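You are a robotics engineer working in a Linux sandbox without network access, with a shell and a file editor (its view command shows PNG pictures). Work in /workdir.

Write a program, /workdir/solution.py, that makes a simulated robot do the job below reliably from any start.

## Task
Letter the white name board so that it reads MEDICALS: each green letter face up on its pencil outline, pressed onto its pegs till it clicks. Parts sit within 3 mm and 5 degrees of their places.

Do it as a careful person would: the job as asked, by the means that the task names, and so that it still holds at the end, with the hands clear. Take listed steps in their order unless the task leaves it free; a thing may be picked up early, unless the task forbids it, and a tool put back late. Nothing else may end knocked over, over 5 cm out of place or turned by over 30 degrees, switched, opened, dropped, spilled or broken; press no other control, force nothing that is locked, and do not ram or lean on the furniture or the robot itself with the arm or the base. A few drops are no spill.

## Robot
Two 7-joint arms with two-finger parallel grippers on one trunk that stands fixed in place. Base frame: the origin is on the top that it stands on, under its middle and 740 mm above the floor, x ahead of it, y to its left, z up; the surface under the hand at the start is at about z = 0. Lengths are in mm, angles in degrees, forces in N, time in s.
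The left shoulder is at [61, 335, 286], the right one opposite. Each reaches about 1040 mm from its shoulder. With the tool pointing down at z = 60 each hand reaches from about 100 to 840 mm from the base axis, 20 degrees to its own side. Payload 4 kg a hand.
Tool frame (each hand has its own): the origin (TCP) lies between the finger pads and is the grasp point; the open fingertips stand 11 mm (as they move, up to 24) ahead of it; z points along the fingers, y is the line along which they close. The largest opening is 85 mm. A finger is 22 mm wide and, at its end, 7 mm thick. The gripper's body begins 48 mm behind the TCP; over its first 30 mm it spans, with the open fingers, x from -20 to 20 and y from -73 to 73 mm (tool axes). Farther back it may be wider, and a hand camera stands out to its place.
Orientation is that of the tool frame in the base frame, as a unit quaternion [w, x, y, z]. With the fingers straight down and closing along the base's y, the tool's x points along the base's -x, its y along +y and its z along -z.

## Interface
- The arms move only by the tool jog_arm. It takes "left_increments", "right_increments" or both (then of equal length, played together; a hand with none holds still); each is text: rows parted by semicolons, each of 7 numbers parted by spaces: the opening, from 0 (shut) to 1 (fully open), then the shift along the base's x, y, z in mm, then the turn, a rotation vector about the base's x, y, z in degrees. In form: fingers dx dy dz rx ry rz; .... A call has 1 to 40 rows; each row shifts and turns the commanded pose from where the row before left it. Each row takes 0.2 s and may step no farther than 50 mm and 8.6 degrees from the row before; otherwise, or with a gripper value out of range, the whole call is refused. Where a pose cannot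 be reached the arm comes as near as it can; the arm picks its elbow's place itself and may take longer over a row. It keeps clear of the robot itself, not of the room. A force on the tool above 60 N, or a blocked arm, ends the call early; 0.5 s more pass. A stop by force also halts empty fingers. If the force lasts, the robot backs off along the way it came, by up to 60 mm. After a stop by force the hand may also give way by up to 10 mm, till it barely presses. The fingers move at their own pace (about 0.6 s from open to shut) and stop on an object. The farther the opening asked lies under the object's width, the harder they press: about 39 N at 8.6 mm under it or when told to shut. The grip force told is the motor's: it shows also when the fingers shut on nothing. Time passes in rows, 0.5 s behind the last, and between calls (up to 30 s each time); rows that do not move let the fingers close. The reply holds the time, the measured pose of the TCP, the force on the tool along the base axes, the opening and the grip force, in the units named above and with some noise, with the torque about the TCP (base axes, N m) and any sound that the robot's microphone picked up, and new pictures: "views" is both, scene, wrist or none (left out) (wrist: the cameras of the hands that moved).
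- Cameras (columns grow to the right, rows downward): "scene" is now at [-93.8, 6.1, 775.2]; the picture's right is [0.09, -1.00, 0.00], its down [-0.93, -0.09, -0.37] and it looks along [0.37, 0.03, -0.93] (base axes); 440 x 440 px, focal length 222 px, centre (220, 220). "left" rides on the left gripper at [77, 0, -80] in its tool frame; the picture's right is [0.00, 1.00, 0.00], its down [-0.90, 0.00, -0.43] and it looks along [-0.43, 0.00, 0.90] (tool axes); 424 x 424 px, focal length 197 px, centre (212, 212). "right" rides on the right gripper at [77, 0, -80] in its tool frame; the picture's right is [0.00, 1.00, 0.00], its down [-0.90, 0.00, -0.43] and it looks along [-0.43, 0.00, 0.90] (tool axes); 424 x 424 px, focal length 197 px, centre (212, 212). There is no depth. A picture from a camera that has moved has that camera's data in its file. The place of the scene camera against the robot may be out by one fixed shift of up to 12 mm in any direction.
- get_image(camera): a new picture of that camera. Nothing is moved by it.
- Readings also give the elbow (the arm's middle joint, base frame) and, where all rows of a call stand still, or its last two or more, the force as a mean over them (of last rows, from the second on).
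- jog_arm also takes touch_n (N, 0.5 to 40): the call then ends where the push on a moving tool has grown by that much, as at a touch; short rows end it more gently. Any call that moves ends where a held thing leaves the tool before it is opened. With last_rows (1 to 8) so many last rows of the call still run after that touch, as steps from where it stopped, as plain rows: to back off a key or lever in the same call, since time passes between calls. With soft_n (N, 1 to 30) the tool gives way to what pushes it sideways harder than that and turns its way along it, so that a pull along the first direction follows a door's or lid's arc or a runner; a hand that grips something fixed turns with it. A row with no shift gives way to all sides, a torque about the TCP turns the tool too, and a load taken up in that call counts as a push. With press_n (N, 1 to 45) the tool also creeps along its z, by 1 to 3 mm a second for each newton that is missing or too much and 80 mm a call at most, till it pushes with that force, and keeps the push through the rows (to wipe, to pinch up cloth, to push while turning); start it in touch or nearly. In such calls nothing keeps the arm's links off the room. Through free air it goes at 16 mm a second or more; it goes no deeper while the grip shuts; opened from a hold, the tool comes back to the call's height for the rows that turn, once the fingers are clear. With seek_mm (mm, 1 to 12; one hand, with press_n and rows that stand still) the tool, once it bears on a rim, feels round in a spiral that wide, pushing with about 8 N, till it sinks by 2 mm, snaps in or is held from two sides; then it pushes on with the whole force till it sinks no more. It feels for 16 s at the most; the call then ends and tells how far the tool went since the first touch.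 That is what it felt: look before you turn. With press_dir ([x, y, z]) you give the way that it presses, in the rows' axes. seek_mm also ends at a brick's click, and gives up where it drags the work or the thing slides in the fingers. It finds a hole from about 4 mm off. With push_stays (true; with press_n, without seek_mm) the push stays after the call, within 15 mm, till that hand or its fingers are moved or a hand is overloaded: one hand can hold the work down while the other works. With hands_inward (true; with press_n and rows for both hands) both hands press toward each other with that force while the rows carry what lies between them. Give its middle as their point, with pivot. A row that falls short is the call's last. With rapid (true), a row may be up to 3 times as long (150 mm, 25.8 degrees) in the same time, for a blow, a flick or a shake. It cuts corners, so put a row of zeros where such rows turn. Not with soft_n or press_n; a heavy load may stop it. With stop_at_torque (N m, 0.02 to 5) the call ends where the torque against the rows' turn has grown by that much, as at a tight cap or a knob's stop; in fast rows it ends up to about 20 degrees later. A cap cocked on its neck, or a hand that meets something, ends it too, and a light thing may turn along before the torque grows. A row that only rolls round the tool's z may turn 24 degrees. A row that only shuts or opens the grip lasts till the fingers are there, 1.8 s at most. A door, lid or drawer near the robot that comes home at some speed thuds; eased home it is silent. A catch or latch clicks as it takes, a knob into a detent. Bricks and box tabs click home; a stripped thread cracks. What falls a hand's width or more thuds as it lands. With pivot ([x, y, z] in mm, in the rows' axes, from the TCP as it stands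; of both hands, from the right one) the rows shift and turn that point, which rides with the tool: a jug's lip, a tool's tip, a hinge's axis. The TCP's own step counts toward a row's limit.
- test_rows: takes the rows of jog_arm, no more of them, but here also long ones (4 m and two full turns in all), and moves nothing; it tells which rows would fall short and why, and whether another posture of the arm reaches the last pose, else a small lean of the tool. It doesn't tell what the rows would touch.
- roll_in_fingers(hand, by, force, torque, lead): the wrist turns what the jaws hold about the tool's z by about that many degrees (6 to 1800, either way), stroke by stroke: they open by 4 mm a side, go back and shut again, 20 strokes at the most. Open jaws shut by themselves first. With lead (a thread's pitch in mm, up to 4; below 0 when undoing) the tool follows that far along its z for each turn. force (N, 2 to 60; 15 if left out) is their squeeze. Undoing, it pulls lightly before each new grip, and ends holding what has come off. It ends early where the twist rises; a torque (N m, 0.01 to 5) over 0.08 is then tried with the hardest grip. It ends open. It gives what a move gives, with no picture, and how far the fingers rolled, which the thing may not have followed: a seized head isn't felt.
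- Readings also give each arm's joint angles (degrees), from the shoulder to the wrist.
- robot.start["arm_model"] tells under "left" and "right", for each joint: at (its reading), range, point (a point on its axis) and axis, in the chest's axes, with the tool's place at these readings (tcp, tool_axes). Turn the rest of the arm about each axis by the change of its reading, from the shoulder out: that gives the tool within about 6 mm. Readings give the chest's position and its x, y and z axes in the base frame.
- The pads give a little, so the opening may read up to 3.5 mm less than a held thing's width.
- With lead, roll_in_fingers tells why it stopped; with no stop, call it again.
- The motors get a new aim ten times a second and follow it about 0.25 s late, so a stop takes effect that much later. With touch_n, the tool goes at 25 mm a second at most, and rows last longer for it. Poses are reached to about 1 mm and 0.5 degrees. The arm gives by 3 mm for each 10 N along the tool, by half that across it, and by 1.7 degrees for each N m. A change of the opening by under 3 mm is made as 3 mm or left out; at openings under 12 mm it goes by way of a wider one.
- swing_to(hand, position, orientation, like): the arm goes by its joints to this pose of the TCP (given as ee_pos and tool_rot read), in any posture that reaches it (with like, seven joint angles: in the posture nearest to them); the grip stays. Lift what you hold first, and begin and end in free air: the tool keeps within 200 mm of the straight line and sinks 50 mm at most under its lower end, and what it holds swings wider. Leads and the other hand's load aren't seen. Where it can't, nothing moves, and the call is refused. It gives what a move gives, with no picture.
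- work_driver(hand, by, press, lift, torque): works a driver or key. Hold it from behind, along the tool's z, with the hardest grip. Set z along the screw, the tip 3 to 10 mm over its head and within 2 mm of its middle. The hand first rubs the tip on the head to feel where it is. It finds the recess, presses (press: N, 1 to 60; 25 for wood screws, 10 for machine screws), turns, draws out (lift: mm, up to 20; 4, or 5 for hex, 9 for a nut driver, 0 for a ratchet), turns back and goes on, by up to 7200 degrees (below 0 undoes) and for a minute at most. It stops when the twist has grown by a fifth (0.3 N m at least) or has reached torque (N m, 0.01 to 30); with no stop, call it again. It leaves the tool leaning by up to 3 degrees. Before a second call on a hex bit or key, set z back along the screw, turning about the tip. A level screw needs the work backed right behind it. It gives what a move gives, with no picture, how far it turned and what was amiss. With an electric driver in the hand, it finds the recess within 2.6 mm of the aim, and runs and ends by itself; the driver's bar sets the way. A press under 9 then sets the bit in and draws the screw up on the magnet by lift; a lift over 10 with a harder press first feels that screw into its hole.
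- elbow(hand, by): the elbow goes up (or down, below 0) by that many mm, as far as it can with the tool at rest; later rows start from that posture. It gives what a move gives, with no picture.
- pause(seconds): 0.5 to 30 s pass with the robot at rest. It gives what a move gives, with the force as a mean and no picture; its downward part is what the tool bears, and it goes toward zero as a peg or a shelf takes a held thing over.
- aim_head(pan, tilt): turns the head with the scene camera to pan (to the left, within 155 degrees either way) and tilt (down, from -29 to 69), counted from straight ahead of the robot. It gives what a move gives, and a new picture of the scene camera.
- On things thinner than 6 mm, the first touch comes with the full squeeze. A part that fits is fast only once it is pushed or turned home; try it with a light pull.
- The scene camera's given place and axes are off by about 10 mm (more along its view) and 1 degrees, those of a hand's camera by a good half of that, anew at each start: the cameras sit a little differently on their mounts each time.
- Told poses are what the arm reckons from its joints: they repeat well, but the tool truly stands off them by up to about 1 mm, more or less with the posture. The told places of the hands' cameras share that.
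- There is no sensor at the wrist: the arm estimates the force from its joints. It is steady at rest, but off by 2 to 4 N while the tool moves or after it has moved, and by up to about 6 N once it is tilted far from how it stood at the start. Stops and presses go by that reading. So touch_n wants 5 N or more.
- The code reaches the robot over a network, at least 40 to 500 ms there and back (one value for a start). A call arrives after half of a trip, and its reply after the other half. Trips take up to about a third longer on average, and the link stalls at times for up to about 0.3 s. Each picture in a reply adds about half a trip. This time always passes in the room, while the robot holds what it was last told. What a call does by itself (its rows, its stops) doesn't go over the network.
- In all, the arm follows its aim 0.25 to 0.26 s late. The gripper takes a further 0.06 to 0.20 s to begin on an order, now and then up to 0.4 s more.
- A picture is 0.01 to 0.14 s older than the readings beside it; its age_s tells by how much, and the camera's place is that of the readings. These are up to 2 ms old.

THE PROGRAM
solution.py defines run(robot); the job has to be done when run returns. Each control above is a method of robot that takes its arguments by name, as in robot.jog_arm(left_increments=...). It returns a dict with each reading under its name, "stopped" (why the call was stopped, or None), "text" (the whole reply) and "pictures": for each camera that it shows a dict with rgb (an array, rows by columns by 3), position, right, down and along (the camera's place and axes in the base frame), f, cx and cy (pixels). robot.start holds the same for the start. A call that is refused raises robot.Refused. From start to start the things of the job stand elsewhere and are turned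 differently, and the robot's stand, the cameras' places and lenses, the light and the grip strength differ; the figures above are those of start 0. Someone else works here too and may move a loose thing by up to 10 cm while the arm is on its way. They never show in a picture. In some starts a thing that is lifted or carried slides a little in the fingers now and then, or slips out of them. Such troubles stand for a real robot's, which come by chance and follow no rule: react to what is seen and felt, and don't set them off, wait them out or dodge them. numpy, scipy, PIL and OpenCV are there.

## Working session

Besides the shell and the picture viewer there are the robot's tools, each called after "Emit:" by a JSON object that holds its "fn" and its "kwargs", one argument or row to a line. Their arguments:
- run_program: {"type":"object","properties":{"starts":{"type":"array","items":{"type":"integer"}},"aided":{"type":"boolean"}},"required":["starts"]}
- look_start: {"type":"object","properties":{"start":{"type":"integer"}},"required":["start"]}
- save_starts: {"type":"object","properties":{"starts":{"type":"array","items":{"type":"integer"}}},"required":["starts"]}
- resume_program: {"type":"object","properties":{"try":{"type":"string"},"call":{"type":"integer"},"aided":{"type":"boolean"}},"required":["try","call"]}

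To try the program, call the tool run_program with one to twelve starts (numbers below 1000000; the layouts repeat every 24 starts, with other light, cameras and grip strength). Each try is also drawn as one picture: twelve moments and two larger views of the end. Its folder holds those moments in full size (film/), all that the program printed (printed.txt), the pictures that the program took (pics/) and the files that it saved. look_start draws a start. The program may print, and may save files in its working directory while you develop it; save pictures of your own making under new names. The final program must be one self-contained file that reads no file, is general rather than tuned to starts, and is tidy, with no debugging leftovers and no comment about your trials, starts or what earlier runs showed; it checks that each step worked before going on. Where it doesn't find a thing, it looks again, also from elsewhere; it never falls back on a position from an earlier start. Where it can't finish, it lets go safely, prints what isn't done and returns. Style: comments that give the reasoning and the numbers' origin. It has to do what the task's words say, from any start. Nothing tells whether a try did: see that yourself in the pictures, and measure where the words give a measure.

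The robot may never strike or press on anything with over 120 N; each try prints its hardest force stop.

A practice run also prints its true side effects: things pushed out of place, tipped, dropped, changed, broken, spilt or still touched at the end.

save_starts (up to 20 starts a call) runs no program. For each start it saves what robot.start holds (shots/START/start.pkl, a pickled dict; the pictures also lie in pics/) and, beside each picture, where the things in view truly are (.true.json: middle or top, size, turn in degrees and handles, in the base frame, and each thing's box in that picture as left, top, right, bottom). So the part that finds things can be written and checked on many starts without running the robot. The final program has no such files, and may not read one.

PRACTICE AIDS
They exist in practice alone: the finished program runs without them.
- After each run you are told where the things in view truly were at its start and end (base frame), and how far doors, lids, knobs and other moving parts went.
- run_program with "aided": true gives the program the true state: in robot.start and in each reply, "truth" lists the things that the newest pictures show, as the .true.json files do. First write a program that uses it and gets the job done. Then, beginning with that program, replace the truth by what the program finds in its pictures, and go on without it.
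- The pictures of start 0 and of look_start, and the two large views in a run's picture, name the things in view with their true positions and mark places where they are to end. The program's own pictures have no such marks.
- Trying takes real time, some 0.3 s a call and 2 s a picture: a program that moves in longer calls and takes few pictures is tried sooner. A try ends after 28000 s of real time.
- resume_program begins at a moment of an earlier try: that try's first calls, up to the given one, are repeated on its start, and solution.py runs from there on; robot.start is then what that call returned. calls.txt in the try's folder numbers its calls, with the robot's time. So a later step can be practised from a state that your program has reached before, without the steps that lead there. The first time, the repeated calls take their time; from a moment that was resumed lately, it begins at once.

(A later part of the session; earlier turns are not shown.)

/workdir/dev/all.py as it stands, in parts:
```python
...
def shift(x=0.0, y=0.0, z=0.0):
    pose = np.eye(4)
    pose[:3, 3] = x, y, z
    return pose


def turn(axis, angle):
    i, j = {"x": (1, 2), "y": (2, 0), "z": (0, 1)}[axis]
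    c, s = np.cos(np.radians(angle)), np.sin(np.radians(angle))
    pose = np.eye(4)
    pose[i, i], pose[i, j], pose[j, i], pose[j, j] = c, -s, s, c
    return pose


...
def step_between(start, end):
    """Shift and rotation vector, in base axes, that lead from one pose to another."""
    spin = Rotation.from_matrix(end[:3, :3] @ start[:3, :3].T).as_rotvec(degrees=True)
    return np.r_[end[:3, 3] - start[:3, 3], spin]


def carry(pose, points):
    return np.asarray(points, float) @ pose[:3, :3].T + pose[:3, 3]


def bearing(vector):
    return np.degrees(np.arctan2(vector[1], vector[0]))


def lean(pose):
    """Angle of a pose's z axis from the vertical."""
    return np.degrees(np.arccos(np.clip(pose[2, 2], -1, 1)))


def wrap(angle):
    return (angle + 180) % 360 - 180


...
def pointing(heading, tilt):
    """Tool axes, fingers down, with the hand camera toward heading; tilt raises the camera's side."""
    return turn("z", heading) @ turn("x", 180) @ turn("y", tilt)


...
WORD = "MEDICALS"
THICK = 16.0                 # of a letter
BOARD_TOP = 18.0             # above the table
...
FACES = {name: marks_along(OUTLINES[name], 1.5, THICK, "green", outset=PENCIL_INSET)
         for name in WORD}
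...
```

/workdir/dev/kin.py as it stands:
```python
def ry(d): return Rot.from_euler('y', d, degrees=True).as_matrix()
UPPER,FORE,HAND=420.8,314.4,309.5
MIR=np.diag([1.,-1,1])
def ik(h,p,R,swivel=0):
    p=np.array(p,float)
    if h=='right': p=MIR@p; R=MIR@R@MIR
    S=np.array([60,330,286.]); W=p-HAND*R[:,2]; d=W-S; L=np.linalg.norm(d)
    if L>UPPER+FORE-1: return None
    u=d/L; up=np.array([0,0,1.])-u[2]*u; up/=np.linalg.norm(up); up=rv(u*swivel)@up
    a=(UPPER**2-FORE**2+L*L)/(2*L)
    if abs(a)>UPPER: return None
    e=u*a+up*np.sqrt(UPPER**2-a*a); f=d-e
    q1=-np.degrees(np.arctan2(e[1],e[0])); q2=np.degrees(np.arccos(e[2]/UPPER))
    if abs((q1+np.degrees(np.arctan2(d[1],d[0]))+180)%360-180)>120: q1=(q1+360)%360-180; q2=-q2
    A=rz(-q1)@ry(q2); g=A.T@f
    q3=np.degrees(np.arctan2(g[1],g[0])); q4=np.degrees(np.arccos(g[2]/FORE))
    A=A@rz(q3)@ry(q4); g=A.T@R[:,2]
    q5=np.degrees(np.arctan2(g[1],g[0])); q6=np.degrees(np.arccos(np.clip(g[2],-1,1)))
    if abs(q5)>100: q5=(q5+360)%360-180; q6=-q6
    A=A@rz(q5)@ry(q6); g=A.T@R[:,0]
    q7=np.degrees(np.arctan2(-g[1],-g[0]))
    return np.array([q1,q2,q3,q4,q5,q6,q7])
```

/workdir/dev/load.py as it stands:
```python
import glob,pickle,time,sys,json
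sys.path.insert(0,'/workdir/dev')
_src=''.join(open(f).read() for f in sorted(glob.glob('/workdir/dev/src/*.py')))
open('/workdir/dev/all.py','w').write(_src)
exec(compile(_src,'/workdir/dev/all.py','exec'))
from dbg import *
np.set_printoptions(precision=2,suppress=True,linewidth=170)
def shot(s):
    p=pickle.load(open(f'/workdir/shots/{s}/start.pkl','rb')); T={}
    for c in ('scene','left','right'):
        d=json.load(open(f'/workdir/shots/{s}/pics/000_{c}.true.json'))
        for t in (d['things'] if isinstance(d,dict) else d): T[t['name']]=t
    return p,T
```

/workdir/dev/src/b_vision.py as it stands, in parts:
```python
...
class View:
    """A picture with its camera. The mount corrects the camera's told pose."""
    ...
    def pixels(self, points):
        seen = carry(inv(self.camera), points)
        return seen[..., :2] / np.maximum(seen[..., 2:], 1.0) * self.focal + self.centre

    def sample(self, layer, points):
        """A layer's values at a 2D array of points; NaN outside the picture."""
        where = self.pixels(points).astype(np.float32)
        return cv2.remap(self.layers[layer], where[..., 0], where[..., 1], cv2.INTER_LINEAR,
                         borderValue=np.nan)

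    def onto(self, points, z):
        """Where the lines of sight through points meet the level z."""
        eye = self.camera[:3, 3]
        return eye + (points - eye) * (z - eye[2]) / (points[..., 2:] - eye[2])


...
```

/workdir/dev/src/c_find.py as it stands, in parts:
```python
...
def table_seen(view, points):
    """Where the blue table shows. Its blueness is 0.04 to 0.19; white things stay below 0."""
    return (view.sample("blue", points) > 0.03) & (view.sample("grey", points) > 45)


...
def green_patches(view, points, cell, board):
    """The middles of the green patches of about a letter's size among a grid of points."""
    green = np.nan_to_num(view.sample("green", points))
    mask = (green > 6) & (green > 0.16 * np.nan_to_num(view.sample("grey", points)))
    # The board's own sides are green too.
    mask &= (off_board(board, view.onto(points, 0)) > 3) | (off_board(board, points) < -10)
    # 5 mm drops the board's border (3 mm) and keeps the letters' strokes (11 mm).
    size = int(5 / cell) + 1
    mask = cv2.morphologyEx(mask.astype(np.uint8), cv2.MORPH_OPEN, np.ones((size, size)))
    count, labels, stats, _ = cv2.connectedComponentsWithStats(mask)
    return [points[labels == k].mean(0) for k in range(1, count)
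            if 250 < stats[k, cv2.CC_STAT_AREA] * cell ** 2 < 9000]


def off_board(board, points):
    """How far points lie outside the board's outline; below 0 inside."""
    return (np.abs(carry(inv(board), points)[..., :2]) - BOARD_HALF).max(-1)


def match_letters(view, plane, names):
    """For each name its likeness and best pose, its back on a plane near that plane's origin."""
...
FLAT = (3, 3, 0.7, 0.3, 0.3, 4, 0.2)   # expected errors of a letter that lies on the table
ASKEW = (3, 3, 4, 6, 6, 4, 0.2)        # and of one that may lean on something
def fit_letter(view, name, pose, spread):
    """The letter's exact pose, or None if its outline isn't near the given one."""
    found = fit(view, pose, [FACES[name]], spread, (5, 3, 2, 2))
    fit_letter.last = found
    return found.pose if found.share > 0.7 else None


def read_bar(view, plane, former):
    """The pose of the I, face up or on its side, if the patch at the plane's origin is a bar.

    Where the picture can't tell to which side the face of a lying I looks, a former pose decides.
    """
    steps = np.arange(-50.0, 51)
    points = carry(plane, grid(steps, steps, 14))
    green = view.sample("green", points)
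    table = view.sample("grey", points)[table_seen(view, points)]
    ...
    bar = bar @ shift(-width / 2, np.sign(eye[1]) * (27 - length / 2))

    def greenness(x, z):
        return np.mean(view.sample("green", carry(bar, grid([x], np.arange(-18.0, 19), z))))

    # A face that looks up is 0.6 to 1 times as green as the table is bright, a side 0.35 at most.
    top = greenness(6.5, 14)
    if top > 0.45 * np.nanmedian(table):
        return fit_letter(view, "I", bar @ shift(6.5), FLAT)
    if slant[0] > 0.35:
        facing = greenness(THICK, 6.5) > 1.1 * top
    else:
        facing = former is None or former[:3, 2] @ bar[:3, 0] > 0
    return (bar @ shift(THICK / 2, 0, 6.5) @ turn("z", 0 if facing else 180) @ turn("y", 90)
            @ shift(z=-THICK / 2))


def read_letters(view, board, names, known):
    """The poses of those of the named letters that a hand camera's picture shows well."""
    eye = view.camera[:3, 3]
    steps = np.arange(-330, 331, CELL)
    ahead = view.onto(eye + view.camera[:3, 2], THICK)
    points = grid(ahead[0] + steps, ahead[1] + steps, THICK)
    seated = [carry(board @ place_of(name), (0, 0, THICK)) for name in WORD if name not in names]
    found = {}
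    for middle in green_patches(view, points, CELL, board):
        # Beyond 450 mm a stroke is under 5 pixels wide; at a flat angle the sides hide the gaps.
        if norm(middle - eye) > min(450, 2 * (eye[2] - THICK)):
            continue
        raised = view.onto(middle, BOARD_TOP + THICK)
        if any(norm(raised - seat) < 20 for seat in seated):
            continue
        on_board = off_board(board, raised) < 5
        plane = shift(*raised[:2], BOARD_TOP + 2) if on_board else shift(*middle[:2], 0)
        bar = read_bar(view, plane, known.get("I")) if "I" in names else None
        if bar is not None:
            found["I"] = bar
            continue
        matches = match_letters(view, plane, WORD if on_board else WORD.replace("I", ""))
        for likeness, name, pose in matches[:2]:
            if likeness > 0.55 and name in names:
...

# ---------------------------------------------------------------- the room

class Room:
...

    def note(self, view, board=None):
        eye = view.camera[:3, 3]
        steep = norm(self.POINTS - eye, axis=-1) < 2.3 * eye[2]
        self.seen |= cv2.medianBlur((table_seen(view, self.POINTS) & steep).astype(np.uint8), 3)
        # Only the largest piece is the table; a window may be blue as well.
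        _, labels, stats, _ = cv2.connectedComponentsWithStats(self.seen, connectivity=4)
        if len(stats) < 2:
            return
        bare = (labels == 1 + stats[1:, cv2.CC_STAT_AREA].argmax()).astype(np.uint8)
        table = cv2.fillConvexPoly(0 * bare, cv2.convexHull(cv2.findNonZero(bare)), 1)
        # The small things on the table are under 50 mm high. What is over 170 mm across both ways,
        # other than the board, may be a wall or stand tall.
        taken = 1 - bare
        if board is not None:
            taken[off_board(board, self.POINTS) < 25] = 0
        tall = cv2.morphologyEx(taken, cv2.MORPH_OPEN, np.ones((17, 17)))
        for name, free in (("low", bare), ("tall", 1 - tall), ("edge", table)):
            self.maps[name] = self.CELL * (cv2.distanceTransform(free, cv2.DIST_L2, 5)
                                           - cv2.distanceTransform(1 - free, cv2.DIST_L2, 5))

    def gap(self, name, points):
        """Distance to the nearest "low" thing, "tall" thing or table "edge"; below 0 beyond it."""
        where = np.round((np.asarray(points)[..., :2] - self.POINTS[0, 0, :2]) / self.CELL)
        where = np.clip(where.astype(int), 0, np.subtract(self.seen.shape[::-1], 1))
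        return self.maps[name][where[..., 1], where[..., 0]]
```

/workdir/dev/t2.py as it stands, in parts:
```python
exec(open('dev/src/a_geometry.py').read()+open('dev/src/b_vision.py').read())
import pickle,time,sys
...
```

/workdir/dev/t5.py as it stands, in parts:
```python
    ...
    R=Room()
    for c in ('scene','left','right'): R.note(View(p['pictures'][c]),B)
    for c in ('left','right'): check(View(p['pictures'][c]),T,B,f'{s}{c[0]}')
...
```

View /workdir/dev/v.png

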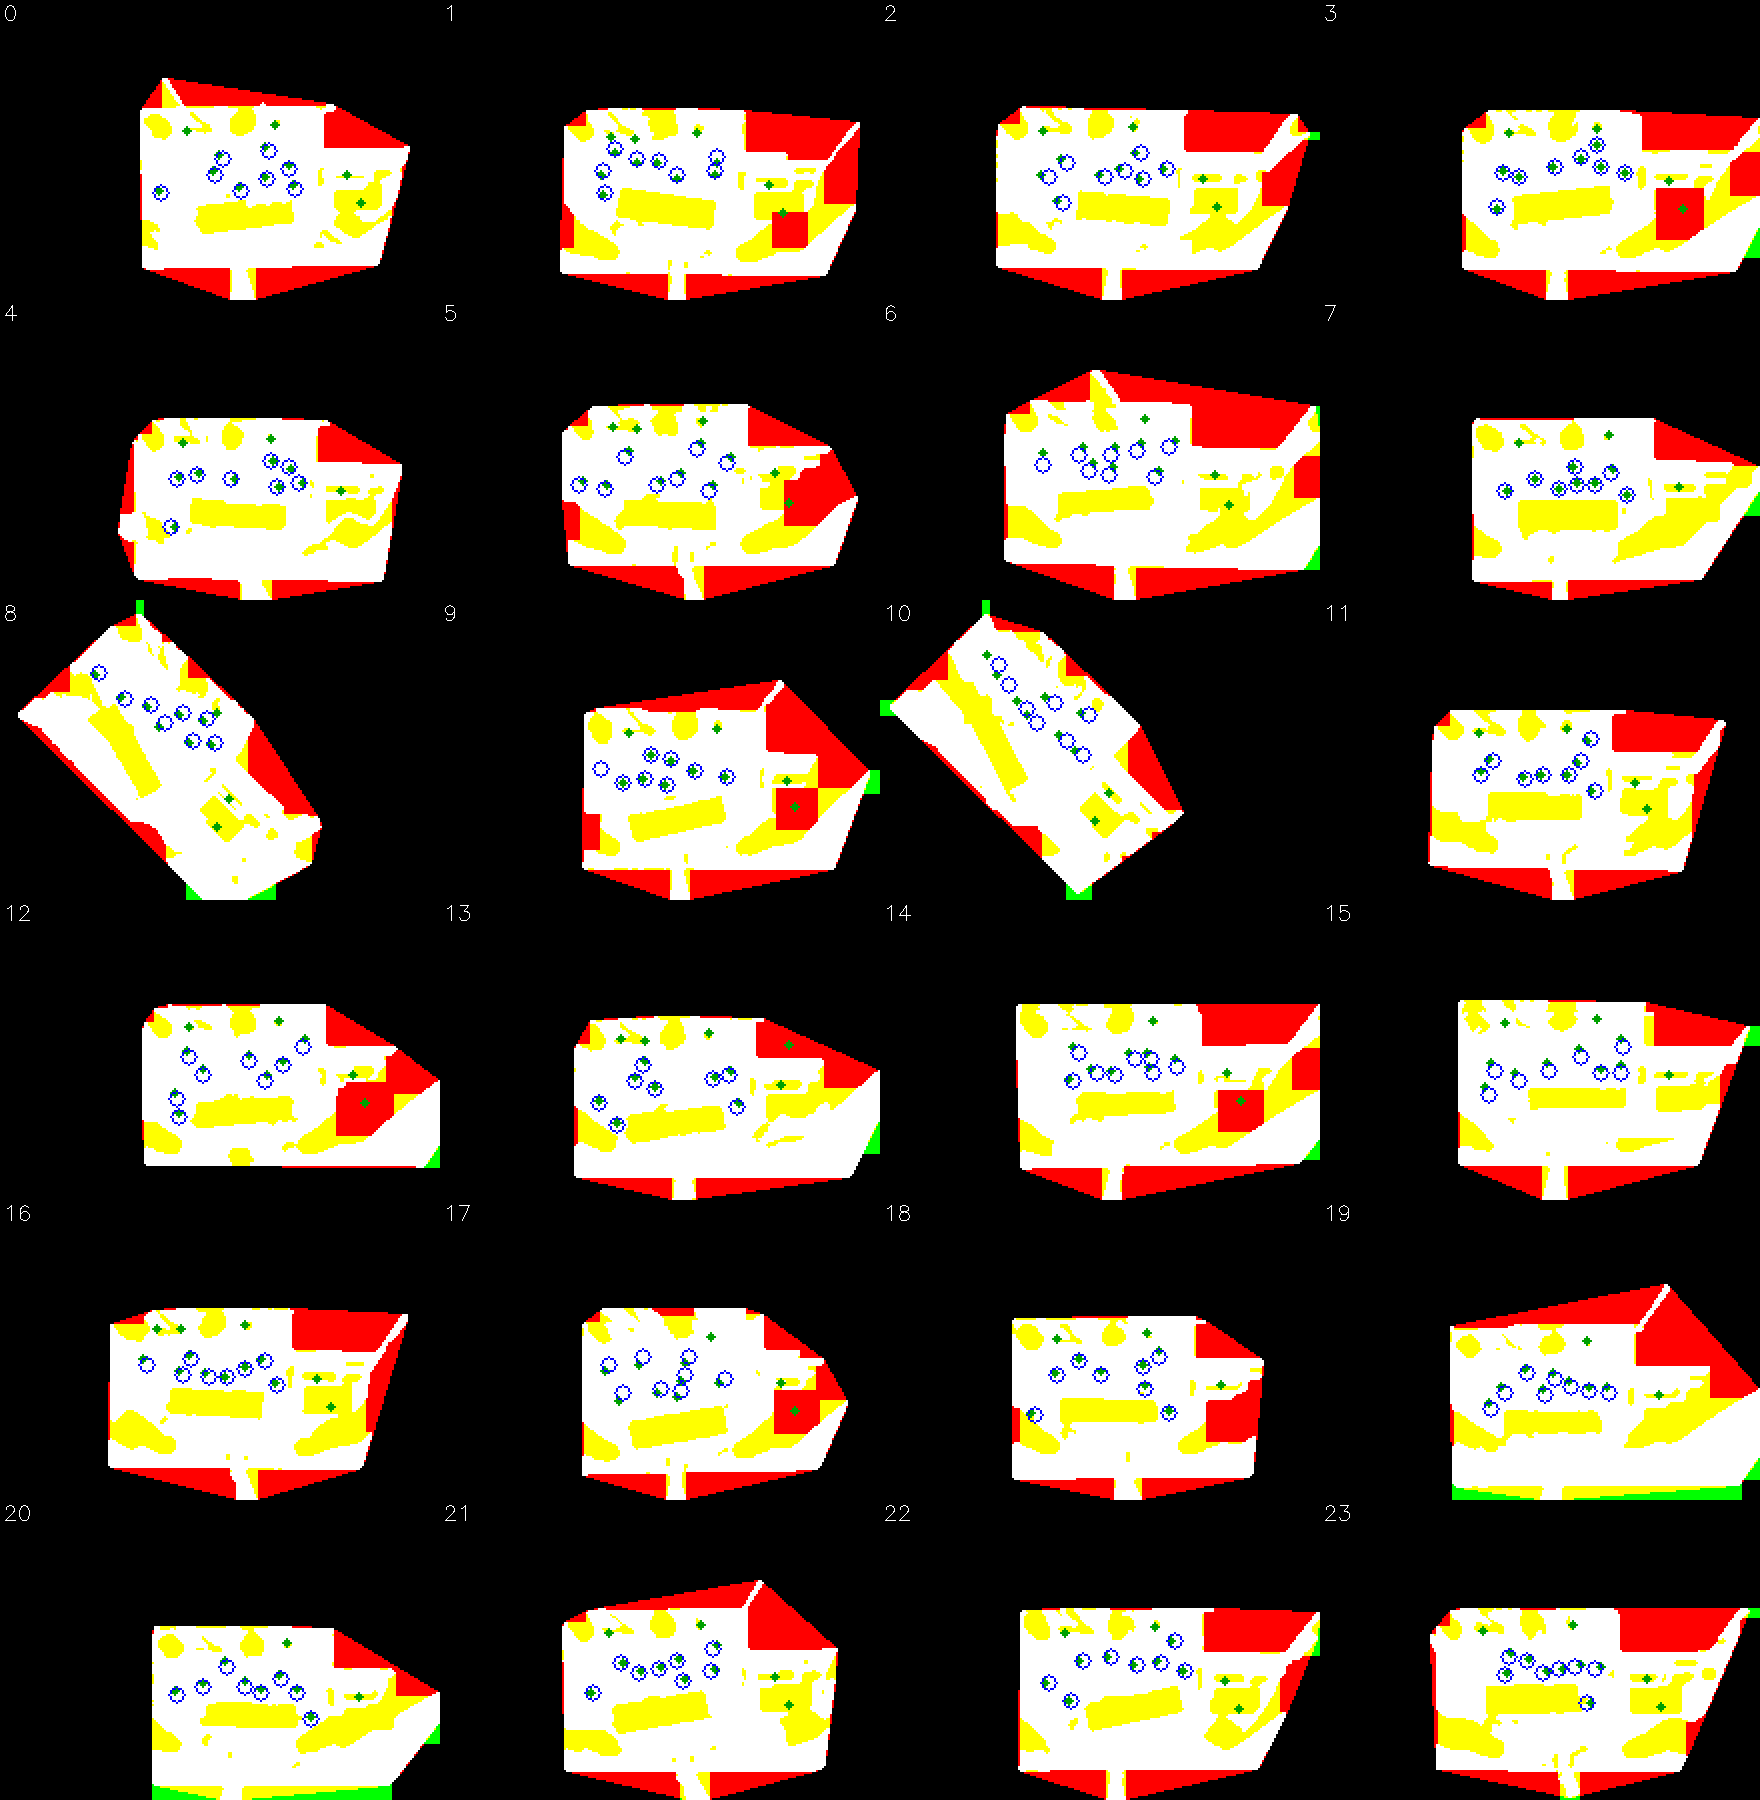

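```bash
cd /workdir/dev/src; python3 - <<'E'
s=open('b_vision.py').read()
s=s.replace('''    def onto(self, points, z):''','''    def clear(self, points):
        """Which points a hand camera shows above its fingers, or between them when they are open."""
        across, down = np.moveaxis(self.pixels(points) - self.centre, -1, 0) / self.focal
        between = (np.abs(across) < 0.22) & (down < 0.6)
        return (np.abs(across) < 1.05) & (down > -1.05) & ((down < 0.09) | between)

    def onto(self, points, z):''')
open('b_vision.py','w').write(s)
s=open('c_find.py').read()
s=s.replace('''    mask = (green > 6) & (green > 0.16 * np.nan_to_num(view.sample("grey", points)))
    # The board's own sides are green too.
''','''    mask = (green > 6) & (green > 0.16 * view.sample("grey", points))
    # Yellow passes that test, and so do the board's own sides.
    mask &= view.sample("red", points) < 0
''')
a=s.index('        on_board = off_board(board, raised) < 5'); b=s.index('# ---------------------------------------------------------------- the room')
s=s[:a]+'''        # A letter that has slipped from the fingers may lie on the board, askew on its pegs.
        planes = [shift(*middle[:2], 0)] if off_board(board, middle) > 0 else []
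        if off_board(board, raised) < 15:
            planes.append(shift(*raised[:2], BOARD_TOP))
        for plane in planes:
            name, pose = read_patch(view, plane, known.get("I"))
            # A part of a letter can pass for another letter, so all around it has to show.
            if name in names and view.clear(carry(pose, FACES[name].points * (1.2, 1.1, 1))).all():
                found[name] = pose
                break
    return found


'''+s[b:]
s=s.replace('''def read_letters(''','''def read_patch(view, plane, former):
    """The name and pose of the letter that lies on a plane at its origin, or twice None."""
    pose = read_bar(view, plane, former)
    if pose is not None:
        return "I", pose
    for likeness, name, pose in match_letters(view, plane, WORD.replace("I", ""))[:2]:
        if likeness > 0.55:
            pose = fit_lying(view, name, pose)
            if pose is not None:
                return name, pose
    return None, None


def read_letters(''')
s=s.replace('''        return fit_letter(view, "I", bar @ shift(6.5), FLAT)''','''        return fit_lying(view, "I", bar @ shift(6.5))''')
s=s.replace('''def read_bar(''','''def fit_lying(view, name, pose):
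    """As fit_letter, for a loose letter; one on the table is known to be level with it."""
    if pose[2, 3] > 4:
        return fit_letter(view, name, pose, ASKEW)
    pose = fit_letter(view, name, pose, FLAT)
    if pose is None or abs(pose[2, 3]) > 4 or lean(pose) > 5:
        return pose
    face = view.onto(carry(pose, (0, 0, THICK)), THICK)
    return shift(*face[:2]) @ turn("z", bearing(pose[:, 0]))


def read_bar(''')
s=s.replace('''        steep = norm(self.POINTS - eye, axis=-1) < 2.3 * eye[2]
        self.seen |= cv2.medianBlur((table_seen(view, self.POINTS) & steep).astype(np.uint8), 3)''','''        trusted = norm(self.POINTS - eye, axis=-1) < 2.3 * eye[2]
        if on_hand:
            # The fingers, in the lower half of the picture, have a blue sheen.
            trusted &= view.pixels(self.POINTS)[..., 1] < view.centre[1]
        self.seen |= cv2.medianBlur((table_seen(view, self.POINTS) & trusted).astype(np.uint8), 3)''').replace("def note(self, view, board=None):","def note(self, view, board, on_hand):")
open('c_find.py','w').write(s)
E
cat > d_arm.py <<'E'


# ---------------------------------------------------------------- the arms

class Trouble(Exception):
    """A step didn't work; the job lets go safely, looks again and plans anew."""


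SHOULDER = np.array([60.0, 330.0, 286.0])   # the left one; the right arm is the mirror image
UPPER_ARM, FOREARM, HAND = 420.8, 314.4, 309.5   # from the arm model; HAND is wrist to TCP
EYE, SIGHT = np.array([77.0, 0, -80]), np.array([-0.43, 0, 0.903])   # hand camera, in tool axes
FULL_OPENING = 85.0
TRAVEL_HEIGHT = 95.0   # of the TCP: the fingertips and a held letter then clear 50 mm high things
# Balls that fill the hand, in tool axes with their radii: knuckles, camera, body and wrist.
BALLS = np.array([(0, 50, -58, 23), (0, -50, -58, 23), (75, 30, -90, 20), (75, -30, -90, 20),
                  (0, 0, -120, 42), (0, 0, -200, 46), (0, 0, -305, 50)], float)
# The two arms' feet and the mast, as upright columns: x, y, radius, height.
COLUMNS = np.array([(60, 330, 52, 350), (60, -330, 52, 350), (0, 0, 40, 800)], float)


def ramp(value, fine, bad):
    """A cost that is 0 up to fine, 1 at bad, and grows on with the square."""
    return np.clip((value - fine) / (bad - fine), 0, None) ** 2


def tip_ahead(opening):
    """How far the fingertips stand ahead of the TCP: 24 mm when shut, 11 mm when fully open."""
    return 24 - 13 * (opening / FULL_OPENING) ** 2.8


class Arm:
    def __init__(self, robot, hand, room):
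        self.robot, self.hand, self.room = robot, hand, room
        self.mirror = np.array([1.0, 1.0 if hand == "left" else -1.0, 1.0])
        self.shoulder = SHOULDER * self.mirror
        self.reply = robot.start
        self.opening = FULL_OPENING
        self.mount = np.eye(4)
        self.calibrated = self.parked = False

    @property
    def pose(self):
        pose = shift(*self.reply[self.hand + "_ee_pos"])
        pose[:3, :3] = Rotation.from_quat(np.roll(self.reply[self.hand + "_tool_rot"], -1)).as_matrix()
        return pose

    @property
    def width(self):
        return self.reply[self.hand + "_grip_width"]

    def joints(self, pose):
        """The joint angles for a pose with the elbow straight up, or None if out of reach.

        An elbow over the line from shoulder to wrist stays away from the walls and the mast.
        """
        x_axis, _, z_axis, tcp = pose[:3].T * self.mirror
        wrist = tcp - HAND * z_axis - SHOULDER
        span = norm(wrist)
        if not UPPER_ARM - FOREARM < span < UPPER_ARM + FOREARM:
            return None
        at_shoulder = np.arccos((UPPER_ARM ** 2 + span ** 2 - FOREARM ** 2) / (2 * UPPER_ARM * span))
        at_wrist = np.arccos((FOREARM ** 2 + span ** 2 - UPPER_ARM ** 2) / (2 * FOREARM * span))
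        q1 = -bearing(wrist)
        q2 = np.degrees(np.arccos(wrist[2] / span) - at_shoulder)
        q4 = np.degrees(at_shoulder + at_wrist)
        forearm = (turn("z", -q1) @ turn("y", q2 + q4))[:3, :3]
        q5, q6 = bearing(z_axis @ forearm), np.degrees(np.arccos(np.clip(z_axis @ forearm[:, 2], -1, 1)))
        if abs(q5) > 100:
            q5, q6 = wrap(q5 + 180), -q6
        q7 = bearing(-x_axis @ forearm @ (turn("z", q5) @ turn("y", q6))[:3, :3])
        return np.array([q1, q2, 0.0, q4, q5, q6, q7])

    def crowding(self, pose):
        """The cost of the hand's nearness to the robot's own parts and to things in the room."""
        centres, radii = carry(pose, BALLS[:, :3]), BALLS[:, 3]
        bottoms = centres[:, 2] - radii
        apart = norm(centres[:, None, :2] - COLUMNS[:, :2], axis=-1) - radii[:, None] - COLUMNS[:, 2]
        own = np.maximum(apart, bottoms[:, None] - COLUMNS[:, 3]).min()
        if own < 5:
            return np.inf
        tall = np.where(bottoms < 300, self.room.gap("tall", centres), self.room.gap("edge", centres))
        low = np.where(bottoms < 50, self.room.gap("low", centres) - radii, np.inf)
        return (ramp(own, 40, 10) + min(ramp((tall - radii).min(), 30, 0), 12)
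                + min(ramp(low.min(), 10, -15), 3))

    def strain(self, pose):
        """How awkward a pose is for this arm: about 0 if easy, some units if tight, or infinite."""
        q = self.joints(pose)
        # The limits are 175 for the turning joints, 145 for the elbow and 117 for the wrist's bend.
        if q is None or abs(q[0]) > 150 or not 14 < q[3] < 142 or abs(q[5]) > 112 or abs(q[6]) > 162:
            return np.inf
        across = -pose[1, 3] * self.mirror[1]
        return (ramp(abs(q[6]), 60, 150) + ramp(q[3], 128, 141) + ramp(q[3], 45, 20)
                + ramp(abs(q[4]), 30, 90) + ramp(across, 0, 200) + self.crowding(pose))

    def jog(self, rows, **options):
        text = ";".join(" ".join(f"{value:.3f}" for value in (self.opening / FULL_OPENING, *row))
                        for row in rows)
        self.reply = self.robot.jog_arm(**{self.hand + "_increments": text}, **options)
        self.parked = False
        return self.reply["stopped"]

    def go(self, target, pace=25.0, **options):
        """Go straight to a pose, at pace mm a row. Returns why the move was stopped, if it was."""
        step = step_between(self.pose, target)
        count = int(np.clip(np.ceil(max(norm(step[:3]) / pace, norm(step[3:]) / 6)), 1, 39))
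        return self.jog([step / count] * count + [np.zeros(6)], **options)

    def reach(self, target, pace=25.0, **options):
        stopped = self.go(target, pace, **options)
        missed = step_between(self.pose, target)
        if stopped or norm(missed[:3]) > 4 or norm(missed[3:]) > 3:
            raise Trouble(f"the {self.hand} hand didn't get where it was sent")

    def rise(self, height=TRAVEL_HEIGHT):
        # After a push the commanded pose lies below the true one, so one move may not do.
        for _ in range(2):
            if self.pose[2, 3] < height - 5:
                self.go(shift(z=height - self.pose[2, 3]) @ self.pose, pace=15)

    def fingers(self, opening):
        self.opening = float(np.clip(opening, 0, FULL_OPENING))
        self.jog(np.zeros((4, 6)))

    def between(self, start, end, part):
        """About where a swing passes: it circles the shoulder, and the wrist never turns past its
        limit, where the camera faces the shoulder."""
        terms = []
        for pose in (start, end):
            out = pose[:3, 3] - self.shoulder
            heading = bearing(pose[:, 1]) + 90
            tilt = np.degrees(np.arcsin(np.clip(pose[2, 0], -1, 1)))
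            terms.append(np.array([bearing(out), norm(out[:2]), pose[2, 3],
                                   wrap(heading - bearing(out)), tilt]))
        around, radius, z, heading, tilt = terms[0] + part * (terms[1] - terms[0])
        return (shift(*self.shoulder[:2]) @ turn("z", around) @ shift(radius, 0, z)
                @ pointing(heading, tilt))

    def swing(self, target):
        """Go by the joints to a pose in free air. Tells whether the robot took the order."""
        joints = self.joints(target)
        if joints is None:
            return False
        try:
            self.reply = self.robot.swing_to(
                hand=self.hand, position=target[:3, 3].tolist(), like=joints.tolist(),
                orientation=np.roll(Rotation.from_matrix(target[:3, :3]).as_quat(), 1).tolist())
        except self.robot.Refused:
            return False
        self.parked = False
        if self.reply["stopped"]:
            raise Trouble(f"the {self.hand} arm was stopped on its way")
        return True

    def travel(self, target):
        """Swing to a pose, by way of a roomier one if the direct path is tight or refused."""
        self.rise()
        start = self.pose
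        path = [self.between(start, target, part) for part in (0.2, 0.35, 0.5, 0.65, 0.8)]
        allowed = max(self.crowding(start), self.crowding(target)) + 0.5
        if max(map(self.crowding, path)) <= allowed and self.swing(target):
            return
        stops = [(self.strain(pose) + np.hypot(x, y) / 300, pose)
                 for x, y in itertools.product(range(-120, 121, 60), repeat=2)
                 for pose in [shift(x, y, 30) @ path[2]]]
        self.swing(min(stops, key=lambda stop: stop[0])[1])
        if not self.swing(target):
            raise Trouble(f"the {self.hand} arm found no way")

    def park(self):
        """High up and straight ahead of the shoulder, or as near to that as is over the table."""
        if self.parked:
            return
        poses = [shift(*self.shoulder[:2]) @ turn("z", around) @ shift(360, 0, 470) @ pointing(0, 0)
                 for around in sorted(range(-60, 61, 5), key=abs)]
        self.rise()
        for pose in sorted(poses, key=lambda pose: -min(self.room.gap("edge", pose[:3, 3]), 130))[:4]:
            if self.swing(pose):
                break
        self.parked = True

    def look(self):
        return View(self.robot.get_image(camera=self.hand)["pictures"][self.hand], self.mount)
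E
cd /workdir; cat > dev/t6.py <<'E'
exec(open('dev/load.py').read())
import importlib.util
ns={}; exec(open('dev/base.py').read()+open('dev/kin.py').read(),ns)
class R: start={}
rng=np.random.default_rng(0)
for h in ('left','right'):
    a=Arm(R,h,None); w=0
    for _ in range(300):
        P=shift(rng.uniform(150,700),rng.uniform(-400,400),rng.uniform(20,300))@pointing(rng.uniform(0,360),rng.uniform(-30,60))
        q=a.joints(P); r=ns['ik'](h,P[:3,3],P[:3,:3])
        if q is not None and r is not None: w=max(w,np.abs(wrap(q-r)).max())
        assert np.abs(a.between(P,P,.5)-P).max()<1e-6
    print(h,w)
E
python3 dev/t6.py; sed -i "s/R.note(View(p\['pictures'\]\[c\]),B)/R.note(View(p['pictures'][c]),B,c!='scene')/" dev/t5.py; python3 dev/t5.py 2>&1 | grep '!!!'
```

```text
left 8.668621376273222e-12
right 7.958078640513122e-13
```

```bash
cd /workdir; python3 dev/t5.py 2>&1 | tail -20
```

```text
0l E:9/-0 M:8/-0 S:8/0 L:8/1 0.1s
Traceback (most recent call last):
  File "/workdir/dev/t5.py", line 17, in <module>
    for c in ('left','right'): check(View(p['pictures'][c]),T,B,f'{s}{c[0]}')
                               ~~~~~^^^^^^^^^^^^^^^^^^^^^^^^^^^^^^^^^^^^^^^^^
  File "/workdir/dev/t5.py", line 3, in check
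    t0=time.time(); f=read_letters(v,B,WORD,{}); out=[]
                      ~~~~~~~~~~~~^^^^^^^^^^^^^
  File "/workdir/dev/all.py", line 555, in read_letters
    if name in names and view.clear(carry(pose, FACES[name].points * (1.2, 1.1, 1))).all():
       ^^^^^^^^^^^^^
TypeError: 'in <string>' requires string as left operand, not NoneType
```

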